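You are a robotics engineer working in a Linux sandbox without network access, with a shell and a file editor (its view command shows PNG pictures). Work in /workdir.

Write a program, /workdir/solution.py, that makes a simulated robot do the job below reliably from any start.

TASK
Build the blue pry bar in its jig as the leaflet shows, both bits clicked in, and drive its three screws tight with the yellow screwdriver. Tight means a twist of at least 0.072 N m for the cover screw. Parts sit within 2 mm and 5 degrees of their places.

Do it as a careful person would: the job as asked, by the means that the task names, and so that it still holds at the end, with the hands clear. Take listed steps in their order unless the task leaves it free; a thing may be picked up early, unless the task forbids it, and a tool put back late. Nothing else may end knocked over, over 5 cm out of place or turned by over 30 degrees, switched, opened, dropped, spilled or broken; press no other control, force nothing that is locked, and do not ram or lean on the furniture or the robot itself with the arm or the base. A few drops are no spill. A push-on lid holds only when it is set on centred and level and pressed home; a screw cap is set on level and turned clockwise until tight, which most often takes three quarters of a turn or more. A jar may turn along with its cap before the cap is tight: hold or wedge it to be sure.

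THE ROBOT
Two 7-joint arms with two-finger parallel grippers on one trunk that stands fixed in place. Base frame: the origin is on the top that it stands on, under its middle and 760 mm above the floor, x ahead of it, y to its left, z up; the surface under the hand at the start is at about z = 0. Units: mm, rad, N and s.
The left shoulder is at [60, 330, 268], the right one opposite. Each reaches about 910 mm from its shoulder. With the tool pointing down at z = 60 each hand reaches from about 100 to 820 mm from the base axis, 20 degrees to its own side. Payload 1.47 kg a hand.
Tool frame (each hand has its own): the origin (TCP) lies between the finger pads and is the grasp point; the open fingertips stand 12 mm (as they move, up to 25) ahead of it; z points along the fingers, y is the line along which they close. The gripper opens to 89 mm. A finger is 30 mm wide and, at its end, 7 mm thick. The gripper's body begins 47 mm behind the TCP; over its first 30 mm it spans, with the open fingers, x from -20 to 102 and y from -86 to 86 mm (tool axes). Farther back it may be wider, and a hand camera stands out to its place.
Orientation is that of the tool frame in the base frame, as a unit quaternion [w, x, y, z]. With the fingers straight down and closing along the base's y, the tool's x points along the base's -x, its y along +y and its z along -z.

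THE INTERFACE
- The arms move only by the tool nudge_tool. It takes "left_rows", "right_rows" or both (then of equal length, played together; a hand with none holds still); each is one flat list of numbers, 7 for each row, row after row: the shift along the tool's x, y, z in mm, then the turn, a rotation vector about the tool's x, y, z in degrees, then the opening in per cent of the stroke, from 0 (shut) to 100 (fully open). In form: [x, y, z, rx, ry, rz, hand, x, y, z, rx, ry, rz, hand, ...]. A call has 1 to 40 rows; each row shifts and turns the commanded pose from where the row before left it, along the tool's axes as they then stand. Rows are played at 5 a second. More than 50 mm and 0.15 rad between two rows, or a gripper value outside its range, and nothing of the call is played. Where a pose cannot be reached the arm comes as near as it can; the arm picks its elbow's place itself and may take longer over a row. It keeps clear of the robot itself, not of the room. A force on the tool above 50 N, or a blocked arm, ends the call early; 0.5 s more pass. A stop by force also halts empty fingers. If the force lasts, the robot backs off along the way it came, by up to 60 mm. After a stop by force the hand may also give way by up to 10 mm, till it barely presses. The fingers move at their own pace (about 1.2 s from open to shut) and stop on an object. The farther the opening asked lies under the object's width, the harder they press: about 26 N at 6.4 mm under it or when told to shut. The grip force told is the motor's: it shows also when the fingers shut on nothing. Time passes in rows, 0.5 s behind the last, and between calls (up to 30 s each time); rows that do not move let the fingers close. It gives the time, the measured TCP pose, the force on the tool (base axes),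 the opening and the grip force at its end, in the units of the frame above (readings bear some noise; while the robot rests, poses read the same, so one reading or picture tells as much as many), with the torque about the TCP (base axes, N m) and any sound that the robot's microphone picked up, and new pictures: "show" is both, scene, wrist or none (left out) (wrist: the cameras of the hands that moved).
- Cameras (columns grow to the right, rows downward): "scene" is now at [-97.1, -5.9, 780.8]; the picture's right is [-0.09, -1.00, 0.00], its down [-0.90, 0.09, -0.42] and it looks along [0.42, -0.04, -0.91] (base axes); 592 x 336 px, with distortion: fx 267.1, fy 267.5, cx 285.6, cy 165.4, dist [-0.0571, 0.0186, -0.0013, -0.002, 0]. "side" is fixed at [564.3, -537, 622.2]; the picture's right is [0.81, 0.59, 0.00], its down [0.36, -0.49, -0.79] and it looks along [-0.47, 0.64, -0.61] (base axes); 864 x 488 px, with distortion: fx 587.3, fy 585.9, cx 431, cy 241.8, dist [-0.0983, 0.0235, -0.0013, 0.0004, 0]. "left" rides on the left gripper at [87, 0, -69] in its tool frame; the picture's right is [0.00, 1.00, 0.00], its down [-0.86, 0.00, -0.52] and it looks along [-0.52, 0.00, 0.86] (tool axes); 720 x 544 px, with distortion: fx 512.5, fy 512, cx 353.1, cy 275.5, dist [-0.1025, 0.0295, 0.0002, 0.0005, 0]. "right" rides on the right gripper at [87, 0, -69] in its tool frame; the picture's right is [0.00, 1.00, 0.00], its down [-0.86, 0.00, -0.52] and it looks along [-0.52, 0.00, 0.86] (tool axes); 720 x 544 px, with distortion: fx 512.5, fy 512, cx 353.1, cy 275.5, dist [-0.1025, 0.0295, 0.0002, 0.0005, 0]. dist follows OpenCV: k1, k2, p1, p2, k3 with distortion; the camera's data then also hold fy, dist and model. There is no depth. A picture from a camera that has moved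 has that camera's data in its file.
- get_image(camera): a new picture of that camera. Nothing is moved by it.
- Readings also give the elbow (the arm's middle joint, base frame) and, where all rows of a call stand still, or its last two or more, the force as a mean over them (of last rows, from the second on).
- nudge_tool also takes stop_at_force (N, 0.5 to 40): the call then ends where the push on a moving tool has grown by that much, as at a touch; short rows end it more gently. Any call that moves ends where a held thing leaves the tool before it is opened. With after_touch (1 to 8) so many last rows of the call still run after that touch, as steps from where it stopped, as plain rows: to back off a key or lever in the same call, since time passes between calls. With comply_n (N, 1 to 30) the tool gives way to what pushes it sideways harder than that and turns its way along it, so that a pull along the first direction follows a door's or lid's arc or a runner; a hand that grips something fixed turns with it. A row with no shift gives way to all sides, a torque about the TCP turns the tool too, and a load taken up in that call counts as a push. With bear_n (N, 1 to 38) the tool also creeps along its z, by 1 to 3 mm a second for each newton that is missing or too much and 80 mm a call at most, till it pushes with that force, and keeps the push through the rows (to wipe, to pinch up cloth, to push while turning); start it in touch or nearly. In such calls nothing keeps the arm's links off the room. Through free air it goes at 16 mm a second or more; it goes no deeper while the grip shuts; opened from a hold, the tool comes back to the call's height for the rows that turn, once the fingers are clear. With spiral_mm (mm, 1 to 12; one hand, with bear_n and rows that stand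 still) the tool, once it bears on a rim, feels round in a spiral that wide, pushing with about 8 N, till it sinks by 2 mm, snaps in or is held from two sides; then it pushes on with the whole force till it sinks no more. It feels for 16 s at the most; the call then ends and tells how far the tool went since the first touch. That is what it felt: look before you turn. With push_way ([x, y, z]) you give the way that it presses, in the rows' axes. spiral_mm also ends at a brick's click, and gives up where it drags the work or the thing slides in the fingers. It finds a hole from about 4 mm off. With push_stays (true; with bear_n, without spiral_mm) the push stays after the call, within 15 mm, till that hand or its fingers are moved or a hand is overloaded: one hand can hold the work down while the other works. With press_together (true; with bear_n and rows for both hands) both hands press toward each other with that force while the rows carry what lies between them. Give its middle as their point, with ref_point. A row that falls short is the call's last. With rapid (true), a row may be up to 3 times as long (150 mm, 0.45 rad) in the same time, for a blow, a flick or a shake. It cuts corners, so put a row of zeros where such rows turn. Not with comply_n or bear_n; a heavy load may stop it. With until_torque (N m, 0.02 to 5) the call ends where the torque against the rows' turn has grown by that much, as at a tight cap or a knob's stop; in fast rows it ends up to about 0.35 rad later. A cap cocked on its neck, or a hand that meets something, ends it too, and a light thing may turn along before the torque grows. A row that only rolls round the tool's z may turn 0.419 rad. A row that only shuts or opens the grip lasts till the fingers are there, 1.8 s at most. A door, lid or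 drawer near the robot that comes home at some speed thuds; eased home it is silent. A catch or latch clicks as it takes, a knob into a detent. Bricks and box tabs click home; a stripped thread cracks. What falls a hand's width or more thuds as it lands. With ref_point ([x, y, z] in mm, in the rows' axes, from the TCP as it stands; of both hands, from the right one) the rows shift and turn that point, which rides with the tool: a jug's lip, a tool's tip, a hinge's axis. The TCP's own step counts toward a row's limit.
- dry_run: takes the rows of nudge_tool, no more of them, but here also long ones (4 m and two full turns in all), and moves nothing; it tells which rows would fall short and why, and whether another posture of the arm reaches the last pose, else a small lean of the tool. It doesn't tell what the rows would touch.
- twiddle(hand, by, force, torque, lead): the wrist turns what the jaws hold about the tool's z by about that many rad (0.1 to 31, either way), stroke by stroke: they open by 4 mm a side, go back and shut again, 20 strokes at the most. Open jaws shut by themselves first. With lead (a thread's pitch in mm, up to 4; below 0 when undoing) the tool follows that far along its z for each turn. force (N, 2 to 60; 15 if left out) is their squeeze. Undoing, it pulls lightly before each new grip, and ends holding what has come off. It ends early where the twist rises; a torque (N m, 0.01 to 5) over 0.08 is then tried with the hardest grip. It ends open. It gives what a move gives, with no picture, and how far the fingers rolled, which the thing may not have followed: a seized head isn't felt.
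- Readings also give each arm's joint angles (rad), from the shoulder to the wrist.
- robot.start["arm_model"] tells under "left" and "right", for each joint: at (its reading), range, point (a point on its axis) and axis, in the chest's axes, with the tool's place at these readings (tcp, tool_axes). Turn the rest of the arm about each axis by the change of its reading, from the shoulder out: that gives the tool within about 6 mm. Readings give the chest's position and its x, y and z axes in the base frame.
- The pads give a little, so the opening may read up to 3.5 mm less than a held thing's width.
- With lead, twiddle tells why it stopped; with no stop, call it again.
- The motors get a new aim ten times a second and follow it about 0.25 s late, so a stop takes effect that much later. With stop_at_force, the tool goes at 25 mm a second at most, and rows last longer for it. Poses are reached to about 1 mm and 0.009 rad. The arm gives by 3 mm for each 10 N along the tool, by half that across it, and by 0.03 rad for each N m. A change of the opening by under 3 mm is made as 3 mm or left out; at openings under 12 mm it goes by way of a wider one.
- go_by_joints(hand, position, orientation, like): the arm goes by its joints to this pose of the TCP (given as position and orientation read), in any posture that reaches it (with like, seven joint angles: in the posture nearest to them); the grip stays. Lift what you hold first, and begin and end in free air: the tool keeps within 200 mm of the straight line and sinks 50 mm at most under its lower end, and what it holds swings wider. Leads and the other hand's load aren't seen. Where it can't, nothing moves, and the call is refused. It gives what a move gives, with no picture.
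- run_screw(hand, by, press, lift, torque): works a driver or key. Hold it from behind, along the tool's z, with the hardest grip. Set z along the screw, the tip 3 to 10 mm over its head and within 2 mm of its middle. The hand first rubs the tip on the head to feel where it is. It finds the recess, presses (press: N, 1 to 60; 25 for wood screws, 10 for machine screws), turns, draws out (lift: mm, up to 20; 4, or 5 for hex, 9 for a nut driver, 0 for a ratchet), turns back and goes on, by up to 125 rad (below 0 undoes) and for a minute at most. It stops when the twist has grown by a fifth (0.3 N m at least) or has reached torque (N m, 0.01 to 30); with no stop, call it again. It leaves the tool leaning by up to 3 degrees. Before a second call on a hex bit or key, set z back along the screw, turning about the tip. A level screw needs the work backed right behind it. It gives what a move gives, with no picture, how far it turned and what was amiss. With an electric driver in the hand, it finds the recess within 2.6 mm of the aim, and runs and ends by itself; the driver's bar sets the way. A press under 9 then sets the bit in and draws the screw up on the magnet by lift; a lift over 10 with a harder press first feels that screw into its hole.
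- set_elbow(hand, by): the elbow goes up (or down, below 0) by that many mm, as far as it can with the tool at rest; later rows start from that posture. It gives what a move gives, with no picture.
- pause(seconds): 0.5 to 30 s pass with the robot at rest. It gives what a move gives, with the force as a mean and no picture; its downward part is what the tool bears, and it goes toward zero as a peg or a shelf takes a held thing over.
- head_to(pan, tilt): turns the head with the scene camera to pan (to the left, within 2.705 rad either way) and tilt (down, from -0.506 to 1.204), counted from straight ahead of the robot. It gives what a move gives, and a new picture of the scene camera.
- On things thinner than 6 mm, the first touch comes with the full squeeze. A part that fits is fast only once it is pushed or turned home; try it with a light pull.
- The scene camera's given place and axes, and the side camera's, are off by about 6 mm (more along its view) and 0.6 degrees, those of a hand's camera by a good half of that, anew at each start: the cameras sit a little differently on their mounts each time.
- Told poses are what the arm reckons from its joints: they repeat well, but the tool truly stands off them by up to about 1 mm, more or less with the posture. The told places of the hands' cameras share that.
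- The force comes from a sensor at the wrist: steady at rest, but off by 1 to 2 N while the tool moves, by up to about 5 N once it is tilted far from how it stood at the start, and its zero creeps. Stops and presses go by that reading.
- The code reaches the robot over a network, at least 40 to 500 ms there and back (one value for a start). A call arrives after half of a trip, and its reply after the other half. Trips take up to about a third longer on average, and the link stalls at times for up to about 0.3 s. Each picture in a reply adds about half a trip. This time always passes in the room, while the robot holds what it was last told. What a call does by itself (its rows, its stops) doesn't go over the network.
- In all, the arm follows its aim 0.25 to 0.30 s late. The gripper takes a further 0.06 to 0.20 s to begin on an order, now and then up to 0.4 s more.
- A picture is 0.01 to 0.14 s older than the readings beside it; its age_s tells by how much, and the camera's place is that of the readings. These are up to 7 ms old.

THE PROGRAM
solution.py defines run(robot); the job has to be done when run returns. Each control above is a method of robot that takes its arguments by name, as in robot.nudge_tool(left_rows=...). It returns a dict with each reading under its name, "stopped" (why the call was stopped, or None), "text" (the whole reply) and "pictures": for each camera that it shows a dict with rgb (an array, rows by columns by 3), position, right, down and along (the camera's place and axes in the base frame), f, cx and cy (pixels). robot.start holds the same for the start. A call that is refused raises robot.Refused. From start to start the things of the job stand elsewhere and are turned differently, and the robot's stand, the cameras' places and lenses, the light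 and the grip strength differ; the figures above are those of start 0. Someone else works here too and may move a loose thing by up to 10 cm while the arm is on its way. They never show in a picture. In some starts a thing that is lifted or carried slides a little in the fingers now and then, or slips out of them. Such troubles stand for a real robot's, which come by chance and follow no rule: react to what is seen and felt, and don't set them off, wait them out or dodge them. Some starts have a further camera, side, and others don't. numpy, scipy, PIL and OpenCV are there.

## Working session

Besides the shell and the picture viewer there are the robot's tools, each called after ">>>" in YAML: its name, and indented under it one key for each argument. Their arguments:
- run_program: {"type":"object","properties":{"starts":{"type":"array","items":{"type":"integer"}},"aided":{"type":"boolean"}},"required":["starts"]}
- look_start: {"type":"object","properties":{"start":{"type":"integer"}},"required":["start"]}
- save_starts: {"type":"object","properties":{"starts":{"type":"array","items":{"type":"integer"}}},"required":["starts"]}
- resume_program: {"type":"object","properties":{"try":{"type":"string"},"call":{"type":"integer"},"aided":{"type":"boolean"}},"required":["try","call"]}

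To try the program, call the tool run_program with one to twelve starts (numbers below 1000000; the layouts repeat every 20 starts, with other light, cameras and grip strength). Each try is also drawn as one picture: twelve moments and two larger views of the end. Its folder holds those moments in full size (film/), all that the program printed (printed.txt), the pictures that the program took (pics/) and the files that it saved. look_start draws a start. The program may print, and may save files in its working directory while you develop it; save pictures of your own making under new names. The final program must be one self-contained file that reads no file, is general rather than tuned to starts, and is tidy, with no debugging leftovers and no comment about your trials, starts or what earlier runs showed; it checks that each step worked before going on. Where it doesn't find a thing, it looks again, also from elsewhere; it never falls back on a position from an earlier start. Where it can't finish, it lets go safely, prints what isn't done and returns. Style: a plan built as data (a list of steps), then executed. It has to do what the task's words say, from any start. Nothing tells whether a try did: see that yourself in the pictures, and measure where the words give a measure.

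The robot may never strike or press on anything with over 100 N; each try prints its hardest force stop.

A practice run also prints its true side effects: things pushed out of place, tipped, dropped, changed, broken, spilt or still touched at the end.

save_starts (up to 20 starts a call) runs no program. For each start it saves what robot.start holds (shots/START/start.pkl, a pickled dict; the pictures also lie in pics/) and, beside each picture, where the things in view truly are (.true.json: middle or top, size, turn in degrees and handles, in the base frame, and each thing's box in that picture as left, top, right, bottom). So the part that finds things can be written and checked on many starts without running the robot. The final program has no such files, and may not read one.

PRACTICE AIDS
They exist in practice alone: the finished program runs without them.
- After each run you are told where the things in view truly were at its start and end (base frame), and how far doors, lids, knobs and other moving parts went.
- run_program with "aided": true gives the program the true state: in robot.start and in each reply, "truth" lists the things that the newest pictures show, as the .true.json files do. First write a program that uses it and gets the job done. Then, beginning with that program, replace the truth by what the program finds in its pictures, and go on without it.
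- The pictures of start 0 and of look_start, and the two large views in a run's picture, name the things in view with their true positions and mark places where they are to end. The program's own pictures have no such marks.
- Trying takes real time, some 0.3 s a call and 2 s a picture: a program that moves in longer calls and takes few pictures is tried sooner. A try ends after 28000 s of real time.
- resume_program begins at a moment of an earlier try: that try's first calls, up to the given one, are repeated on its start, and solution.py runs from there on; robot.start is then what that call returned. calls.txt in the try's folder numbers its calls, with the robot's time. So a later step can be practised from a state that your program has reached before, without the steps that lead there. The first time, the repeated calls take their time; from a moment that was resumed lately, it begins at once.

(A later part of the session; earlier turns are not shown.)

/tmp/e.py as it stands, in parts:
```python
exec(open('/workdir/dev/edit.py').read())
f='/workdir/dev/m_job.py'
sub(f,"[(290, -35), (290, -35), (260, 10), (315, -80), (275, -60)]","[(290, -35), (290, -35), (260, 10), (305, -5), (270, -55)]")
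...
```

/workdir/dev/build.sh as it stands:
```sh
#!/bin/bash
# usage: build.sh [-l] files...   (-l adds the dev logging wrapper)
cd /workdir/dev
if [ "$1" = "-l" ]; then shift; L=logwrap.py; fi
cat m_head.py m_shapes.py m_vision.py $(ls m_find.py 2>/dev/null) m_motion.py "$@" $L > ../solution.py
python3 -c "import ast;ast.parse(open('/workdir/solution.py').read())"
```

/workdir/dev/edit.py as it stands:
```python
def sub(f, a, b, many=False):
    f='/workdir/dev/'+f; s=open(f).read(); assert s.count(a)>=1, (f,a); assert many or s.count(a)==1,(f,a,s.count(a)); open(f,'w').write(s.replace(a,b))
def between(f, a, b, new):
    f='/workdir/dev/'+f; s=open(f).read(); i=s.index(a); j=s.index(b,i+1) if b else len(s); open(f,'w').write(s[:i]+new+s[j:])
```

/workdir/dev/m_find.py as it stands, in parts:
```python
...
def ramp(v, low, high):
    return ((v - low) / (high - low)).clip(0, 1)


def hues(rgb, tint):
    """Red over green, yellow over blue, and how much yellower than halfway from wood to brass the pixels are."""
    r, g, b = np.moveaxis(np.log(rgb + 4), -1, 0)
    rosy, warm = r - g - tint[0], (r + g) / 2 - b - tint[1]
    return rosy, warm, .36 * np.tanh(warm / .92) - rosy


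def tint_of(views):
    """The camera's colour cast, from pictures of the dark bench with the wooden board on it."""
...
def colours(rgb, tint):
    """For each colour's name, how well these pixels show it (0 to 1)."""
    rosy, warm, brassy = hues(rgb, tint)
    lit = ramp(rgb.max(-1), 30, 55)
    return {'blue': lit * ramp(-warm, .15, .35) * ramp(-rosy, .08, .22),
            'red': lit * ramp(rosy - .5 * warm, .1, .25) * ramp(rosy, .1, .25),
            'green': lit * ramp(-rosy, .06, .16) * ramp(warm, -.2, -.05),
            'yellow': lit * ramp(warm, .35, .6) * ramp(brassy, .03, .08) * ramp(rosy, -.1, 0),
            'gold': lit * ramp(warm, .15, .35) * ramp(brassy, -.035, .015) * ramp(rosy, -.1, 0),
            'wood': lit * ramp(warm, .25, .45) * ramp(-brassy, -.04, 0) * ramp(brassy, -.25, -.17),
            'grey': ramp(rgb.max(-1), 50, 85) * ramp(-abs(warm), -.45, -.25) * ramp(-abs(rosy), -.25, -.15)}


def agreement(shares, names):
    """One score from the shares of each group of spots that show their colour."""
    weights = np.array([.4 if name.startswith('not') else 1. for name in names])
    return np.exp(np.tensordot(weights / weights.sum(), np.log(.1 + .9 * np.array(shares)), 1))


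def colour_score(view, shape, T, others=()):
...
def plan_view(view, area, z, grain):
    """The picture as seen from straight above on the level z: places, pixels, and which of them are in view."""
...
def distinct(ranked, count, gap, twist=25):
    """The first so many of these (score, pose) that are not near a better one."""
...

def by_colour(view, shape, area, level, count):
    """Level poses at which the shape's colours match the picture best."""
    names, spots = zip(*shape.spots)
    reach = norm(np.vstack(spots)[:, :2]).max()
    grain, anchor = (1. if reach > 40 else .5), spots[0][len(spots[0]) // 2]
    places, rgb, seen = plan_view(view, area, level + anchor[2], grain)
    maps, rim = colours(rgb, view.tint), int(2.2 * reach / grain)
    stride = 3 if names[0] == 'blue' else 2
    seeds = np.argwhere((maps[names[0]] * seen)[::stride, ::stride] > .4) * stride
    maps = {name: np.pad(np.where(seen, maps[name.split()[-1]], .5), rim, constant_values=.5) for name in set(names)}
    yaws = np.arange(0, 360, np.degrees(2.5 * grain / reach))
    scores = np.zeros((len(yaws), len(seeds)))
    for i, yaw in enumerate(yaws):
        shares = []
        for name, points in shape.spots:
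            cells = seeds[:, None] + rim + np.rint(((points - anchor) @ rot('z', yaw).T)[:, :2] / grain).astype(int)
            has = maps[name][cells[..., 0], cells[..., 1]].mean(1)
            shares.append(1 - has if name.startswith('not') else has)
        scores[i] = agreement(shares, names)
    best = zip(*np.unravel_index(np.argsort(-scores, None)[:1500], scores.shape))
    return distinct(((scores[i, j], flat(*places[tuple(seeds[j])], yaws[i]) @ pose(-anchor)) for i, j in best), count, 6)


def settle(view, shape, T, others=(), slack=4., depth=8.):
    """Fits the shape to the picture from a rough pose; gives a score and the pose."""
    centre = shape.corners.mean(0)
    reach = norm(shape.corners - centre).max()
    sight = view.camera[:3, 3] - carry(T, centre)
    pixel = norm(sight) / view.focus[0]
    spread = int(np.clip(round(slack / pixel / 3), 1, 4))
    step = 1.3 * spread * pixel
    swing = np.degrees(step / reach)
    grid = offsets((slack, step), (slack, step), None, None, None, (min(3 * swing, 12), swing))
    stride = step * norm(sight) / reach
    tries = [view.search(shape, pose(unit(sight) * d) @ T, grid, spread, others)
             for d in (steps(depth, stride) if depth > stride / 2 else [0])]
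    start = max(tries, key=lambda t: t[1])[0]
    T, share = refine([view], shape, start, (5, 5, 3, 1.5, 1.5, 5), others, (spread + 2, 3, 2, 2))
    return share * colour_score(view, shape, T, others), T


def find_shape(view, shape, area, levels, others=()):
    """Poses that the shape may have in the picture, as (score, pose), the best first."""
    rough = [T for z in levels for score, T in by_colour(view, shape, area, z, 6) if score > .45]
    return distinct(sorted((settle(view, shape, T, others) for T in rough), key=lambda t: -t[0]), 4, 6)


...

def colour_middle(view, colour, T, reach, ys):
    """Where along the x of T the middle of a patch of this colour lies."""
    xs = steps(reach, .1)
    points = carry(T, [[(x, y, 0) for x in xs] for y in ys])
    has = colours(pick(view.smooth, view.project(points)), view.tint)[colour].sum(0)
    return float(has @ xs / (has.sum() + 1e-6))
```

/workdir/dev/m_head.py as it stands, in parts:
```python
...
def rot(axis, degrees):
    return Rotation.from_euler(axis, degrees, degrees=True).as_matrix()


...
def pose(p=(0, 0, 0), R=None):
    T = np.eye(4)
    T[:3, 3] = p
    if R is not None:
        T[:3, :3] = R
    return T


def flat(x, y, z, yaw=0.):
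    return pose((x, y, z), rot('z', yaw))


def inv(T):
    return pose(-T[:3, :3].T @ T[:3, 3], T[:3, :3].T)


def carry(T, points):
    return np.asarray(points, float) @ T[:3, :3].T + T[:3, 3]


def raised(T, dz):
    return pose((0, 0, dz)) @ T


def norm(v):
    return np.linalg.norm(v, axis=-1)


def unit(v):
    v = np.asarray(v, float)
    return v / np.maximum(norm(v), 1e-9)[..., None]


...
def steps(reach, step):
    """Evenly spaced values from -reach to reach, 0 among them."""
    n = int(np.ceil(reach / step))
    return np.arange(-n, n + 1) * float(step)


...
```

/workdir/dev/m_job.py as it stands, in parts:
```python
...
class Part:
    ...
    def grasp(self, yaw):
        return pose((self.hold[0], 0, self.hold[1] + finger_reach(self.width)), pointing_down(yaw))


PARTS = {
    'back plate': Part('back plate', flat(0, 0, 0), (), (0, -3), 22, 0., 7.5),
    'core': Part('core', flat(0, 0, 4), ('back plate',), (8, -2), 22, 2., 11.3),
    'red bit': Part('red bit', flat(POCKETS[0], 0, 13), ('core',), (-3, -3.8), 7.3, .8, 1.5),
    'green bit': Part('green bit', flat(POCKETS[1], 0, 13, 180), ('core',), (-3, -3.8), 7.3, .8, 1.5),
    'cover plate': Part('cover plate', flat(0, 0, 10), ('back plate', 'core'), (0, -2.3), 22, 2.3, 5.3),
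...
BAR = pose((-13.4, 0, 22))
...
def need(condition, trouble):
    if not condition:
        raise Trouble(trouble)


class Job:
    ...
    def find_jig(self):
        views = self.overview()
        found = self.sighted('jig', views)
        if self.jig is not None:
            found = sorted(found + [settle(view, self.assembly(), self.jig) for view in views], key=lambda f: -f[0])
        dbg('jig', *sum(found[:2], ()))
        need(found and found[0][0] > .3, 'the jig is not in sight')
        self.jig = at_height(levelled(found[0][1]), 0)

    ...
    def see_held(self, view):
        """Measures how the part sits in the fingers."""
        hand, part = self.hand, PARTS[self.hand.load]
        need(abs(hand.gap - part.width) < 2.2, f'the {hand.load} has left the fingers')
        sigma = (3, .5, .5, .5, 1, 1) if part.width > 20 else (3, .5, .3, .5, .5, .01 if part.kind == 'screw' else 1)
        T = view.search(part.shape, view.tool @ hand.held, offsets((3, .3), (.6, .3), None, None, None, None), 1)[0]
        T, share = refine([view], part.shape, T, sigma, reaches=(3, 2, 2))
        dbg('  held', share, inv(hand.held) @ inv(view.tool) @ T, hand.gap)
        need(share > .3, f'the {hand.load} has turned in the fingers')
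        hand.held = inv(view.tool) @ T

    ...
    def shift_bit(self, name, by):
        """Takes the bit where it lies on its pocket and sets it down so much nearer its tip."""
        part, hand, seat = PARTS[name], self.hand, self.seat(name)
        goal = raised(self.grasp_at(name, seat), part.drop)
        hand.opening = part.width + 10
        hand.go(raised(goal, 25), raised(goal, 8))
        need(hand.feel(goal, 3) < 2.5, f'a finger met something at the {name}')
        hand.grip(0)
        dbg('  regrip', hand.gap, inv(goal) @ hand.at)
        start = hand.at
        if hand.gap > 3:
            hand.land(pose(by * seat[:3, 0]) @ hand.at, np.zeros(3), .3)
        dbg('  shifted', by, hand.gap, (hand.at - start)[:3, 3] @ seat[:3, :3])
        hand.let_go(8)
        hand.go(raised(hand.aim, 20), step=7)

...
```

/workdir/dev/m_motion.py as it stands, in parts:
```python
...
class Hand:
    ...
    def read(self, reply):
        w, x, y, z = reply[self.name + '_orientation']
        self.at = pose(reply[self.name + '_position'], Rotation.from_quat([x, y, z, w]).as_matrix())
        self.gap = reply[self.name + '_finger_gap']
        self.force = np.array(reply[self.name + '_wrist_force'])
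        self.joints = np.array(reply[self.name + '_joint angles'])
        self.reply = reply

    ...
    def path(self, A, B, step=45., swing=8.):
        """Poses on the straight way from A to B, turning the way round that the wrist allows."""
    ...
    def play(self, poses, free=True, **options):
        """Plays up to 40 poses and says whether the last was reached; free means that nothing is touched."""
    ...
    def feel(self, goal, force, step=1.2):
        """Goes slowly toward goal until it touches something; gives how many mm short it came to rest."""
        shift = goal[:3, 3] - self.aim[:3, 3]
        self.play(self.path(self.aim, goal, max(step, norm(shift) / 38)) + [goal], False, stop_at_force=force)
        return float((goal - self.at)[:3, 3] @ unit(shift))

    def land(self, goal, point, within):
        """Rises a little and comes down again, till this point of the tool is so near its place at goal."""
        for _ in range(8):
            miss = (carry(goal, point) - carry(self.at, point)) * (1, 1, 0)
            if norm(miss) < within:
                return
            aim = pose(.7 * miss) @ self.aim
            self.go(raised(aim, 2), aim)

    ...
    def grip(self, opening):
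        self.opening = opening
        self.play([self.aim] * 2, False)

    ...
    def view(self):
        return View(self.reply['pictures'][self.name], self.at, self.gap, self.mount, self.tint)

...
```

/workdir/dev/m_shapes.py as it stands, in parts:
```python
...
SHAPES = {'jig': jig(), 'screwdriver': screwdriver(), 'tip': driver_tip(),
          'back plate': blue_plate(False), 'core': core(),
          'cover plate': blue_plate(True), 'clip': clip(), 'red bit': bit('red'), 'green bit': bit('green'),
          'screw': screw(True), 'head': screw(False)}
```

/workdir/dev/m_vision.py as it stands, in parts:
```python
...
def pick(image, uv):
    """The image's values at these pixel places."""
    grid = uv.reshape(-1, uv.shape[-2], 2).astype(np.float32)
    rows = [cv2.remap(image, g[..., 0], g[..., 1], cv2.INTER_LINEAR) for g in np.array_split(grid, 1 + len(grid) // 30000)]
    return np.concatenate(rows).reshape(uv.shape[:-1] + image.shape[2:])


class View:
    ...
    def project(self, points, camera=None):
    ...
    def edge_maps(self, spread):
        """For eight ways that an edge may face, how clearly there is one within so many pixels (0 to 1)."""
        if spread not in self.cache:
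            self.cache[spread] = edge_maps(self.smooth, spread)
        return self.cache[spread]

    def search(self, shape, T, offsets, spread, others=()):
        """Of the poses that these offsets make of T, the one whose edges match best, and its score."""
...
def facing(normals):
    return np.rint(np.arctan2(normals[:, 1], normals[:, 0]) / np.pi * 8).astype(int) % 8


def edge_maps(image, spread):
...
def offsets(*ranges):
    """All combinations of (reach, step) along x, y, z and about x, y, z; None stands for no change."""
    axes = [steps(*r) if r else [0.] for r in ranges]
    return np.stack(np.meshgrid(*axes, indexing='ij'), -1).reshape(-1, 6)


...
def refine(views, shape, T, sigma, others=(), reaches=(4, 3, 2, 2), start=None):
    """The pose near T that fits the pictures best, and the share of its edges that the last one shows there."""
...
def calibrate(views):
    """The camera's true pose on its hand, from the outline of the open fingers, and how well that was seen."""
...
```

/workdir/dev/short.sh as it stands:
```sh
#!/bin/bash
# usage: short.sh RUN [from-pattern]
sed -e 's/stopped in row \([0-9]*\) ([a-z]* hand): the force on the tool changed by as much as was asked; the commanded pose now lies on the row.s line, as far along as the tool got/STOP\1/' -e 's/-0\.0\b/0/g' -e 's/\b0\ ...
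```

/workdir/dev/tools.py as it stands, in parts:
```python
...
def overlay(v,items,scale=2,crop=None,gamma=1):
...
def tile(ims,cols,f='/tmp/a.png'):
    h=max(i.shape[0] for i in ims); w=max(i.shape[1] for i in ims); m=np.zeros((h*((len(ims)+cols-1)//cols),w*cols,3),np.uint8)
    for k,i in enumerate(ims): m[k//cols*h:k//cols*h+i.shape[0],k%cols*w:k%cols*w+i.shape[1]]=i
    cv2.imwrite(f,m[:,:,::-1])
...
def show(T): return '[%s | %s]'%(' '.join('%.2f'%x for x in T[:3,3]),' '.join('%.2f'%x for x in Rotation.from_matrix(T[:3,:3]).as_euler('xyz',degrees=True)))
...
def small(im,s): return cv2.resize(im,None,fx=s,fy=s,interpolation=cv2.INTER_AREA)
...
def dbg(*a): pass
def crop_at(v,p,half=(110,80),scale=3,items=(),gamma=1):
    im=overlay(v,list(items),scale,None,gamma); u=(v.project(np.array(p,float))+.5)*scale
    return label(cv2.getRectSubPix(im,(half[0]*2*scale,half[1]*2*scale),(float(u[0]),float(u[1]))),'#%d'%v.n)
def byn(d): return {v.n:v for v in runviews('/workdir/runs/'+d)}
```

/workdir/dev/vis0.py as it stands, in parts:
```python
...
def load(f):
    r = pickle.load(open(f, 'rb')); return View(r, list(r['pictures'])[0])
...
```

```bash
cd /workdir; sed -i "s#f='/workdir/dev/m_job.py'#f='m_job.py'#" /tmp/e.py; python3 /tmp/e.py && dev/build.sh -l m_job.py; dev/short.sh 027_start41 . 150 | head -40; dev/short.sh 027_start73 "step 5" 150
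```

```text
#0 == step 0 find_jig cpu 0
#9 calibrated right 0.73 [-1.8 -0.1 -8.1|0 0 -0.1]
#9 leaflet 382.00
#9 jig 0.38 [327.1 -342.9 -0.5|0.1 0.6 91.1] 0.34 [272.7 -111.8 -4.6|-0.1 0.4 -36.2]
#9 == step 1 make_room cpu 3
#9 == step 2 ('back plate',) cpu 3
#9 back plate survey 1.30 [332.9 127.4 18.3|0 0.1 99.4] 0.68 [331.9 133.0 18.3|0 0.1 -80.6] 0.44 [326.6 113.1 44.6|0.1 0.4 -80.6] 0.31 [331.2 59.7 6.1
#9   hand right -80.63 23.96
#10   first 0.87 [331.8 130.1 17.9|0.2 -0.5 99.1] 0.46 [330.9 135.2 18.4|-0.3 0.3 -81.0]
#11   second 0.86 [331.6 129.6 18.6|0.4 -0.2 99.0]
#14   gripped 0.57 22.00 [-0.3, -0.2, -0.3]
#17   held 0.85 [-0.1 0.1 -0.2|0 -0.2 -0.5] 22.00
#17   jig 0.41 [332.8 -339.5 -0.1|0 0 90.6]
#18   hover off [0.3 0.1 0.3|0.1 0.1 -0.2]
#19   short -0.09 [0.2, -0.2, -0.8] None [-0.2 0.1 0.6|0.1 0.1 -0.2]
#23   jig 0.29 [333.9 -342.7 0|0 0 92.0]
#23 TROUBLE the jig is not where it was
#30 jig 0.38 [326.8 -341.5 6.6|-0.1 0.1 91.3] 0.35 [326.7 -331.3 6.7|-0.4 -0.4 91.3]
#30 back plate survey 0.96 [336.7 -357.6 -4.9|-0.2 -0.3 90.6] 0.78 [328.2 -346.3 28.4|0.1 0.1 90.7] 0.53 [336.6 -352.5 -4.4|0.1 -0.2 -89.4] 0.50 [326.
#30   hand right 90.59 5.34
#31   first 0.74 [334.4 -356.1 0.8|-0.2 -1.0 90.6] 0.49 [334.8 -351.4 -0.8|0.3 0.3 -89.6]
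#32   second 0.90 [333.1 -354.0 5.2|-0.1 -4.2 91.5]
#35   gripped 0.59 22.00 [0.6, -0.1, -0.2]
#38   held 0.87 [0.3 -0.1 0.3|0 0.1 -0.2] 22.00
#38   jig 0.18 [331.8 -335.9 -0.2|0 0 93.2]
#38 TROUBLE the jig is not where it was
#47 jig 0.92 [234.4 -200.7 0.9|-0.4 -0.2 -90.0] 0.33 [323.4 -331.9 14.3|0.6 0.8 90.8]
#47 back plate survey 0.80 [339.0 -359.8 -5.7|-0.1 -0.6 90.1] 0.75 [328.1 68.5 16.5|-0.1 -0.3 89.8] 0.66 [327.8 -341.2 28.1|-0.2 -0.7 90.3] 0.49 [335.
#56 TROUBLE the left hand stopped short: out of reach
#61 == step 5 ('red bit',) cpu 19
#62   jig 0.66 [234.8 -150.4 -0.4|0 0 -89.6]
#62   offset 0.30
#66 HEARD heard: snap
#66   press [-1.0, -0.3, 2.9] [0.9 1.1 5.5|0.3 0 0.3] STOP14 True
#67 == step 6 ('green bit',) cpu 20
#67 green bit survey 0.90 [196.8 95.1 6.0|-0.1 0 98.0] 0.59 [197.6 91.5 18.0|0 -0.1 -85.9] 0.38 [293.0 85.9 6.0|0 0 -75.8] 0.35 [290.7 90.2 18.0|0 0 1
#67   hand right 97.96 39.20
#68   first 0.66 [197.5 97.5 20.0|0.1 -0.1 94.2] 0.35 [197.6 95.8 17.5|0 0.2 -86.8]
#69   second 0.81 [197.6 97.5 19.9|0 -0.1 95.0]
#72   gripped -0.74 7.00 [0, 0.8, 0.4]
#75   held 0.34 [-2.1 0.6 0|0 0 -0.4] 6.20
#75   jig 0.63 [235.1 -150.1 0|-0.1 0 -90.3]
#76   hover off [-0.2 0.1 0.8|-0.3 0 -0.1]
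#77   short 0.68 [-0.2, -0.4, 0.4] STOP5 [-0.1 0.6 -1.0|-0.2 -0.1 -0.1]
#81   jig 0.52 [234.9 -150.2 -0.1|-0.2 0 -90.1]
#81   placed 0.33 [-0.1 0.5 1.6|0.1 0 0.5] [-0.3 0.7 1.6|0.1 0 0.4]
#81 == step 7 ('green bit',) cpu 24
#82   jig 0.59 [234.9 -150.1 -0.2|0 0 -89.8]
#82   offset 4.39
#85   regrip 3.90 [0.5 0.5 -1.4|-0.3 -0.1 -0.2]
#86 TROUBLE the right hand stopped short: stopped in row 3 (right hand): the held thing left the tool; the commanded pose is now the measured one
#93 jig 1.60 [234.5 -150.9 -0.4|-2.3 -0.5 -89.8] 1.18 [233.9 -151.8 -0.5|0 0 -50.3]
#94   jig 0.58 [235.3 -149.9 0.1|0 0 -90.2]
#94   offset 3.75
#97   regrip 0.00 [0.5 1.2 -2.8|0 0.4 0.1]
#97   shifted -3.75 0.00 [0, 0, 0]
#100   jig 0.57 [235.1 -149.9 -0.3|0 0 -90.0]
#100   offset 3.79
#103   regrip 0.00 [0.6 1.1 -2.8|-0.1 0.3 0]
#103   shifted -3.79 0.00 [0, 0, 0]
#106   jig 0.56 [235.0 -149.8 0|0 0 -90.1]
#106   offset 3.81
#109   regrip 0.00 [0.3 1.2 -2.8|0 0.2 -0.2]
#109   shifted -3.81 0.00 [0, 0, 0]
#112   jig 0.65 [235.0 -149.7 0|-0.1 0 -90.2]
#112   offset 3.73
#115   regrip 0.00 [1.1 1.2 -2.6|-0.2 0.2 -0.1]
#115   shifted -3.73 0.00 [0, 0, 0]
#121   press [-1.1, -0.3, 2.2] [0.9 0.7 3.3|0.1 -0.3 -0.1] STOP11 False
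#122   press [-0.9, -0.6, 3.1] [1.1 0.9 3.5|0 0.1 -0.3] STOP10 False
#126   regrip 0.00 [0.7 1.2 -2.7|-0.1 0.4 0.1]
#126   shifted -1.20 0.00 [0, 0, 0]
#132   press [-0.8, -0.5, 2.3] [0.4 0.4 3.4|-0.1 0 0.1] STOP11 False
#133   press [-0.9, -1.2, 3.3] [0.6 0.8 3.5|-0.1 0.1 0.1] STOP10 False
#134 TROUBLE the green bit does not click in
#141 jig 1.21 [234.2 -150.6 0.2|-2.1 -0.6 -89.9] 0.87 [234.4 -150.6 -0.4|1.0 0.3 90.1]
#142   jig 0.58 [235.1 -150.0 -0.1|-0.1 0 -90.2]
#142   offset 3.61
#145   regrip 0.00 [0.6 0.5 -2.5|-0.1 0.3 -0.1]
#145   shifted -3.61 0.00 [0, 0, 0]
#148   jig 0.61 [235.2 -149.8 0|-0.1 0 -90.2]
#148   offset 3.43
#151   regrip 0.00 [0.4 0.5 -2.4|-0.2 0.3 -0.1]
#151   shifted -3.43 0.00 [0, 0, 0]
#154   jig 0.68 [234.3 -150.0 0|-0.1 0 -90.1]
#154   offset 3.40
#157   regrip 0.00 [1.0 1.1 -2.6|0.2 0.1 0]
#157   shifted -3.40 0.00 [0, 0, 0]
#160   jig 0.70 [234.6 -149.8 -0.1|0 0 -90.2]
#160   offset 3.41
#163   regrip 0.00 [0.8 0.8 -2.6|-0.1 0.1 -0.1]
#163   shifted -3.41 0.00 [0, 0, 0]
#169   press [-0.5, -0.2, 2.0] [0.3 0.2 3.6|0 -0.1 -0.1] STOP11 False
#170   press [-0.5, -0.5, 2.7] [0.4 0.8 3.7|0 0.3 -0.2] STOP10 False
#174   regrip 0.00 [0.8 1.0 -2.4|-0.1 0 -0.1]
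#174   shifted -1.20 0.00 [0, 0, 0]
#180   press [-0.7, -0.3, 2.0] [0.4 0.4 3.7|-0.1 -0.2 -0.1] STOP12 False
#181   press [-0.3, -0.5, 4.1] [0.3 0.5 3.9|-0.1 0.1 -0.4] STOP10 False
#182 TROUBLE the green bit does not click in
```

```bash
cd /workdir; cat > /tmp/t.py <<'E'
exec(open('/workdir/dev/tools.py').read())
V=byn('027_start73')
ims=[]
for n in (69,75,81,94):
    v=V[n]; st=v.reply['state']; h=st['hands']['right']; J=st['job']['jig']
    if n==69: p=(197.6,97.5,19.9); it=[(SHAPES['green bit'],flat(197.6,97.5,19.9,95))]
    elif n==75: T=v.tool@h['held']; p=T[:3,3]; it=[(SHAPES['green bit'],T)]
    else: T=J@BAR@PARTS['green bit'].seat; p=T[:3,3]; it=[(SHAPES['green bit'],T)]
    ims.append(crop_at(v,p,(80,95),2,it,.7))
ims+= [crop_at(V[n],p,(80,95),2,(),.7) for n,p in ((69,(197.6,97.5,19.9)),(75,carry(V[75].tool,(0,0,21))),(81,T[:3,3]),(94,T[:3,3]))]
tile(ims,4)
E
timeout 120 python3 /tmp/t.py
```

```text
(no output)
```

View /tmp/a.png

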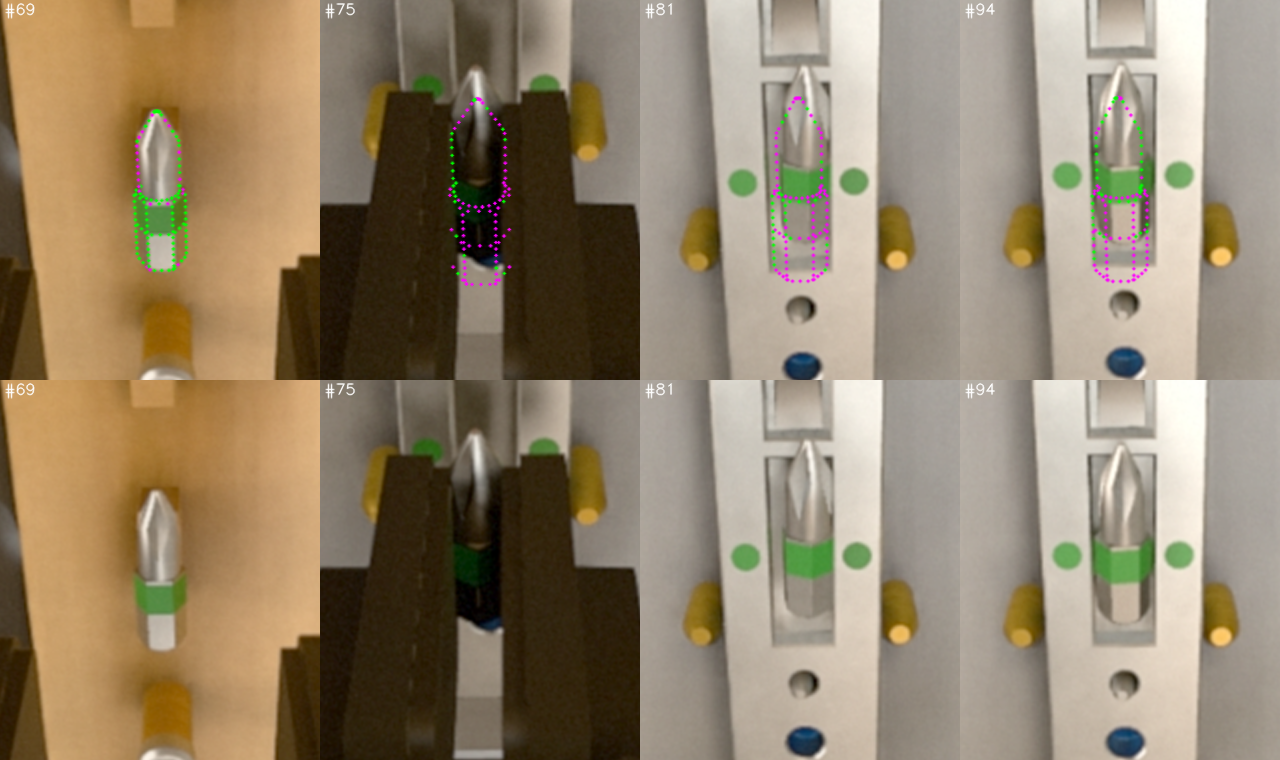

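```bash
cd /workdir; cat > /tmp/t.py <<'E'
exec(open('/workdir/dev/tools.py').read())
import re
def band_at(view, colour, T, reach=7):
    xs = steps(reach + 6, .1)
    r, g, b = np.log(pick(view.smooth, view.project(carry(T, [[(x, y, 3.2) for x in xs] for y in (-1.5,-.7, 0,.7, 1.5)]))).mean(0) + 6).T
    hue = r - g if colour == 'red' else g - (r + b) / 2
    step = np.convolve(hue, np.r_[-np.ones(25), np.ones(52) * 50 / 52, -np.ones(25)] / 50, 'same')
    k = np.argmax(np.where(abs(xs + 3.05) <= reach, step, -1))
    return xs[k] + 3.05, step[k], hue
ims=[]
for d in sorted(glob.glob('/workdir/runs/0[12]*')):
    if not os.path.exists(d+'/dbg.txt'): continue
    name=None; L=open(d+'/dbg.txt').read().split('\n'); V=None
    for i,l in enumerate(L):
        m=re.match(r'#\d+ (.*) survey',l)
        if m: name=m.group(1); S=None
        m=re.match(r'#(\d+)   second \S+ \[(\S+) (\S+) (\S+)\|\S+ \S+ (\S+)\]',l)
        if m: S=flat(*map(float,m.groups()[1:])); n2=int(m.group(1))
        m=re.match(r'#(\d+)   held (\S+) \[(\S+)',l)
        if m and name and 'bit' in name:
            V=V or byn(os.path.basename(d)); v=V[int(m.group(1))]
            yaw=0 if (inv(V[n2].tool)@S)[0,0]>0 else 180
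            T=v.tool@inv(PARTS[name].grasp(yaw))
            st=v.reply.get('state')
            if st: T=v.tool@st['hands'][v.hand]['held']
            x,s,h=band_at(v,name.split()[0],T)
            off=[re.sub(r'#\d+ +','',k) for k in L[i:i+12] if 'offset' in k or 'short' in k][:2]
            print(os.path.basename(d),name,v.n,'edge',m.group(2),m.group(3),'band %.2f %.2f'%(x,s),bool(st),[o[:60] for o in off])
            ims.append(crop_at(v,T[:3,3],(35,80),2,[(SHAPES[name],T@pose((x,0,0)))],.6))
tile(ims,9)
E
timeout 280 python3 /tmp/t.py
```

```text
016_start13 red bit 47 edge 0.53 0.0 band -0.15 0.89 True ['short 0.36 [0.2, 0.2, -0.3] None [0.1 -0.1 -0.7|-0.0 0.2 -0.']
016_start13 green bit 68 edge 0.45 -1.1 band -0.95 0.48 True ['short 0.31 [0.2, 0.1, -0.1] None [0.4 0.1 -0.6|-0.2 0.3 0.1]']
017_start0 red bit 75 edge 0.62 0.2 band -0.15 0.70 True ['short -0.16 [1.3, -0.4, -0.1] None [-0.2 -0.0 -0.1|0.0 0.3 -']
017_start0 green bit 96 edge 0.54 -0.5 band -0.15 0.40 True ['short 0.66 [0.0, -0.7, 0.1] stopped in row 5 (right hand): t']
017_start13 red bit 44 edge 0.56 0.1 band -0.05 0.90 True ['short 0.44 [0.3, -0.2, 0.0] stopped in row 5 (right hand): t']
017_start13 green bit 65 edge 0.58 -0.2 band -0.05 0.54 True ['short -0.12 [1.1, -0.1, -0.3] None [-0.0 -0.2 -0.2|-0.0 -0.0']
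025_start40 red bit 44 edge 0.52 -0.2 band -0.35 0.98 True ['short -0.18 [-0.1, -0.1, -0.3] None [0.2 0.1 -0.1|0.1 -0.0 -', 'offset 0.08']
025_start40 green bit 64 edge 0.50 2.0 band 1.65 0.51 True ['short 0.75 [0.2, 0.3, 1.3] None [0.7 -0.2 -1.0|-0.1 -0.1 0.2', 'offset -0.84']
025_start53 red bit 45 edge 0.47 0.6 band 0.65 1.15 True ['short 0.16 [0.1, 0.2, 0.3] None [0.7 -0.5 -0.5|0.1 -0.2 0.1]', 'offset -0.45']
025_start53 green bit 65 edge 0.64 -0.5 band -0.45 0.73 True ['short 1.59 [-0.3, 0.1, 0.7] stopped in row 5 (right hand): t', 'offset 1.58']
027_start73 red bit 55 edge 0.62 0.0 band -0.05 0.97 True ['short 0.69 [0.1, 0.0, 0.8] stopped in row 5 (right hand): th', 'offset 0.30']
027_start73 green bit 75 edge 0.34 -2.1 band 3.85 0.71 True ['short 0.68 [-0.2, -0.4, 0.4] stopped in row 5 (right hand): ', 'offset 4.39']
```

```bash
cd /workdir; cat > /tmp/t.py <<'E'
exec(open('/workdir/dev/tools.py').read())
V=byn('027_start41')
vs=[V[n] for n in (7,8,9)]
mount,sh=calibrate(vs); tint=tint_of(vs); print(tint)
S=SHAPES['jig']; T=flat(235,-200,0,-90); ims=[]
for v in vs:
    v.camera=v.tool@mount; v.tint=tint
    print([(round(s,2),show(T)) for s,T in by_colour(v,S,(60,377,-520,380),0,6)][:4])
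    s,U=settle(v,S,T); print(' settle',s,show(U),colour_score(v,S,U))
    for name,spots in S.spots:
        px=pick(v.smooth,v.project(carry(U,spots))[None])[0]; print('  ',name,px.mean(0).round(),np.round(np.mean(hues(px,tint),1),2),colours(px,tint)[name.split()[-1]].mean().round(2))
    ims.append(small(overlay(v,[(S,U)],1),.6))
tile(ims,3)
E
timeout 280 python3 /tmp/t.py
```

```text
[0.09803371 0.15680937]
[(np.float64(1.0), '[325.38 -260.02 0.00 | 0.00 0.00 92.42]'), (np.float64(1.0), '[332.02 -259.68 0.00 | 0.00 0.00 96.55]'), (np.float64(0.99), '[257.31 -235.46 0.00 | 0.00 0.00 46.90]'), (np.float64(0.99), '[280.64 -249.18 0.00 | 0.00 0.00 63.45]')]
 settle 0.7274160363237538 [235.29 -200.93 0.02 | -0.46 -0.25 -89.96] 0.7832637166557119
   yellow [254. 242. 111.] [-0.05  0.63  0.26] 0.51
   not yellow [218. 205. 191.] [-0.04 -0.06  0.01] 0.0
   grey [219. 207. 194.] [-0.04 -0.07  0.02] 1.0
[(np.float64(0.99), '[260.14 -179.71 0.00 | 0.00 0.00 -42.75]'), (np.float64(0.98), '[330.57 -154.37 0.00 | 0.00 0.00 -93.79]'), (np.float64(0.98), '[268.29 -125.67 0.00 | 0.00 0.00 -33.10]'), (np.float64(0.98), '[267.41 -246.09 0.00 | 0.00 0.00 55.17]')]
 settle 0.6876962831707921 [234.66 -201.07 0.78 | -0.61 -0.24 -90.05] 0.7172457328382871
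   yellow [255. 245. 100.] [-0.06  0.73  0.3 ] 0.39
   not yellow [217. 202. 189.] [-0.03 -0.06  0.01] 0.0
   grey [213. 200. 187.] [-0.04 -0.06  0.01] 1.0
[(np.float64(0.94), '[327.50 -64.00 0.00 | 0.00 0.00 -86.89]'), (np.float64(0.93), '[324.36 -84.19 0.00 | 0.00 0.00 -92.41]'), (np.float64(0.92), '[333.08 -80.23 0.00 | 0.00 0.00 -84.13]'), (np.float64(0.92), '[270.90 -114.09 0.00 | 0.00 0.00 -35.85]')]
 settle 0.5806307944558478 [234.77 -201.18 0.91 | -0.28 -0.06 -89.90] 0.6170955303395483
   yellow [0. 0. 0.] [-0.1  -0.16  0.04] 0.0
   not yellow [0. 0. 0.] [-0.1  -0.16  0.04] 0.0
   grey [90. 85. 80.] [-0.07 -0.12  0.03] 0.44
```

View /tmp/a.png

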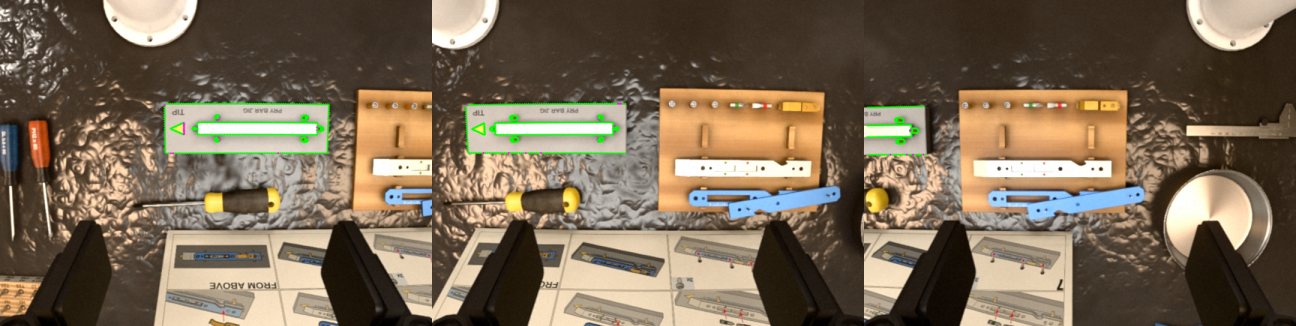

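```bash
cd /workdir; cat dev/t_find.py; cat > /tmp/e.py <<'E'
exec(open('/workdir/dev/edit.py').read())
f='m_find.py'
sub(f,"ramp(brassy, .03, .08) * ramp(rosy, -.1, 0)","ramp(brassy, .03, .08) * ramp(rosy, -.17, -.07)")
sub(f,"ramp(brassy, -.035, .015) * ramp(rosy, -.1, 0)","ramp(brassy, -.035, .015) * ramp(rosy, -.15, -.05)")
between(f,"def by_colour(","def settle(",'''def by_colour(view, shape, area, level, count):
    """Level poses at which the shape's colours and outline match the picture best."""
    names, spots = zip(*shape.spots)
    reach = norm(np.vstack(spots)[:, :2]).max()
    grain, anchor = (1. if reach > 40 else .5), spots[0][len(spots[0]) // 2]
    places, rgb, seen = plan_view(view, area, level + anchor[2], grain)
    maps, rim = colours(rgb, view.tint), int(2.2 * reach / grain) + 20
    stride = 3 if names[0] == 'blue' else 2
    seeds = np.argwhere((maps[names[0]] * seen)[::stride, ::stride] > .4) * stride
    maps = {name: np.pad(np.where(seen, maps[name.split()[-1]], .5), rim, constant_values=.5) for name in set(names)}
    yaws = np.arange(0, 360, np.degrees(2.5 * grain / reach))

    def cells(seeds, points, yaw):
        return tuple((seeds[:, None] + rim + np.rint(((points - anchor) @ rot('z', yaw).T)[:, :2] / grain).astype(int)).T)
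    scores = np.zeros((len(yaws), len(seeds)))
    for i, yaw in enumerate(yaws):
        shares = [maps[name][cells(seeds, points, yaw)].mean(0) for name, points in shape.spots]
        scores[i] = agreement([1 - has if name.startswith('not') else has for name, has in zip(names, shares)], names)
    outline = shape.edges[(abs(shape.edges[:, 2] - anchor[2]) < 3) & (abs(shape.edges[:, 5]) < .3)]
    outline = outline[::1 + len(outline) // 80]
    edges = np.pad(np.where(seen, edge_maps(rgb, 2), .3), ((0, 0), (rim, rim), (rim, rim)), constant_values=.3)
    scores *= scores > .45
    for i, yaw in enumerate(yaws):
        likely = scores[i].nonzero()[0]
        ways = facing((outline[:, 3:6] @ rot('z', yaw).T)[:, :2] * (1, -1))
        scores[i, likely] *= .3 + edges[(ways[:, None], *cells(seeds[likely], outline[:, :3], yaw))].mean(0)
    best = zip(*np.unravel_index(np.argsort(-scores, None)[:1500], scores.shape))
    return distinct(((scores[i, j], flat(*places[tuple(seeds[j])], yaws[i]) @ pose(-anchor)) for i, j in best if scores[i, j]), count, 6)


''')
sub(f,"rough = [T for z in levels for score, T in by_colour(view, shape, area, z, 6) if score > .45]","rough = [T for z in levels for _, T in by_colour(view, shape, area, z, 5)]")
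sub(f,"def colour_middle(",'''def band_shift(view, colour, T):
    """How far along its axis a bit lies from T, by its coloured band; and how plainly that shows."""
    xs = steps(14, .1)
    points = carry(T, [[(x - 3.05, y, 3.2) for x in xs] for y in steps(1.4, .7)])
    r, g, b = np.log(pick(view.smooth, view.project(points)).mean(0) + 6).T
    hue = r - g if colour == 'red' else g - (r + b) / 2
    plain = np.convolve(hue, np.r_[[-1 / 50] * 25, [1 / 53] * 53, [-1 / 50] * 25], 'valid')
    return float(xs[51 + plain.argmax()]), float(plain.max())


def colour_middle(''')
f='m_job.py'
sub(f,"need(found and found[0][0] > .3, 'the jig is not in sight')","need(found and found[0][0] > .5, 'the jig is not in sight')")
sub(f,"""        sigma = (3, .5, .5, .5, 1, 1) if part.width > 20 else (3, .5, .3, .5, .5, .01 if part.kind == 'screw' else 1)
        T = view.search(part.shape, view.tool @ hand.held, offsets((3, .3), (.6, .3), None, None, None, None), 1)[0]
        T, share = refine([view], part.shape, T, sigma, reaches=(3, 2, 2))
""","""        if 'bit' in part.kind:
            shift, share = band_shift(view, part.kind.split()[0], view.tool @ hand.held)
            T = view.tool @ hand.held @ pose((shift, 0, 0))
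        else:
            sigma = (3, .5, .5, .5, 1, 1) if part.width > 20 else (3, .5, .3, .5, .5, .01 if part.kind == 'screw' else 1)
            T = view.search(part.shape, view.tool @ hand.held, offsets((8, .3), (.6, .3), None, None, None, None), 1)[0]
            T, share = refine([view], part.shape, T, sigma, reaches=(3, 2, 2))
""")
sub(f,"need(share > .3, f'the {hand.load} has turned in the fingers')","need(share > (.15 if 'bit' in part.kind else .3), f'the {hand.load} has turned in the fingers')")
sub(f,"""        need(hand.feel(goal, 3) < 2.5, f'a finger met something at the {name}')
        hand.grip(0)
""","""        need(hand.touch(raised(goal, -1), 3.5) < 3.5, f'a finger met something at the {name}')
        hand.grip(0)
""")
f='m_motion.py'
sub(f,"    def land(self",'''    def touch(self, goal, force):
        """As feel, but ends bearing lightly on what it met."""
        way = unit((goal - self.aim)[:3, 3])
        short = self.feel(goal, force)
        if self.reply['stopped']:
            self.play([pose(1.1 * way) @ self.aim] * 2, False)
        return short

    def land(self''')
E
python3 /tmp/e.py
```

```text
exec(open('/workdir/dev/tools.py').read())
AREA=(60,430,-520,380)
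LV={'jig':[0],'screwdriver':[15.5],'back plate':[10],'core':[12],'cover plate':[12],'clip':[12],'red bit':[15],'green bit':[15]}
names=sys.argv[2:] or LV
R={n:[] for n in names}
for d in RUNS[int(sys.argv[1])::2]:
    V=overviews(calviews(d)); tr=runtruth(d)
    for n in names:
        good=[];bad=[]; t0=time.time()
        for v in V:
            if n=='screw':
                F=find_heads(v,AREA,20)
                for sc,T in F:
                    e=[norm((T-S)[:2,3]) for S in tr['screws']]
                    if min(e)<7: good.append((round(sc,2),int(np.argmin(e))))
                    else: bad.append((round(sc,2),*T[:2,3].astype(int).tolist()))
                continue
            for sc,T in find_shape(v,SHAPES[n],AREA,LV[n]):
                e=norm((T-tr[n])[:2,3]); a=angle(T[:3,0],tr[n][:3,0])
                if e<7 and a<15: good.append(round(sc,2))
                else: bad.append((round(sc,2),int(e),int(a)))
        if n=='screw': good=[sorted([g for g,k in good if k==i])[::-1] for i in range(3)]
        else: good=sorted(good)[::-1][:3]
        R[n].append('%s %s bad %s %.1fs'%(d[-2:],good,sorted(bad)[::-1][:2 if n=='screw' else 1],time.time()-t0))
for n in names: print(n); print('\n'.join(R[n]))
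```

```bash
cd /workdir; python3 - <<'E'
import pickle
L=pickle.load(open('dev/layouts.pkl','rb')); print(type(L), list(L)[:3] if isinstance(L,dict) else len(L)); x=L[1]; print(type(x), list(x)[:14] if isinstance(x,dict) else x[:2])
E
cat dev/lay.py | head -20; ls runs
```

```text
<class 'list'> 20
<class 'list'> [{'name': 'pry bar jig', 'centre': [235.0, -200.0, 15.0], 'size': [220.0, 66.0, 29.0], 'yaw': -90.0, 'tilt': 0, 'foot_top_z': [0.0, 29.0], 'box': [421, 214, 460, 289]}, {'name': 'pry bar back plate', 'centre': [333.0, 129.0, 27.0], 'size': [159.0, 22.0, 15.0], 'yaw': 99.0, 'tilt': 0, 'foot_top_z': [19.0, 34.0], 'box': [361, 338, 383, 431]}]
exec(open('/workdir/dev/tools.py').read())
def alltruth(k):
    out=[]
    for f in glob.glob('/workdir/shots/%d/pics/*.true.json'%k):
        for t in json.load(open(f))['things']:
            if not any(u['name']==t['name'] and norm(np.array(u['centre'])-t['centre'])<3 for u in out): out.append(t)
    d=RUNS[k]
    tr=json.load(open(d+'/truth.json'))
    for f in sorted(glob.glob(d+'/v*.pkl')): tr+=pickle.load(open(f,'rb')).get('truth') or []
    for t in tr:
        if not any(u['name']==t['name'] and norm(np.array(u['centre'])-t['centre'])<5 for u in out): out.append(t)
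    return out
if __name__=='__main__':
    L=[alltruth(k) for k in range(20)]
    pickle.dump(L,open('/workdir/dev/layouts.pkl','wb'))
    ims=[]
    for k,tr in enumerate(L):
        s=.38; im=np.full((200,400,3),255,np.uint8)
        f=lambda p:(int(200-p[1]*s),int(190-p[0]*s))
        for c in [(60,330),(60,-330)]:
002_start0
003_start0
004_start0
005_start5
006_start0
006_start1
007_start0
007_start1
007_start2
007_start3
007_start4
007_start5
007_start6
007_start7
007_start8
007_start9
008_start30
008_start31
008_start32
008_start33
008_start34
008_start35
008_start36
008_start37
008_start38
008_start39
009_start5
010_start5
011_start10
012_start13
013_start13
014_start13
014_start33
014_start7
015_start13
016_start13
017_start0
017_start13
018_start0
019_start4
020_start13
021_start13
022_start13
023_start13
024_start13
025_start40
025_start42
025_start44
025_start53
026_start42
027_start41
027_start62
027_start64
027_start73
```

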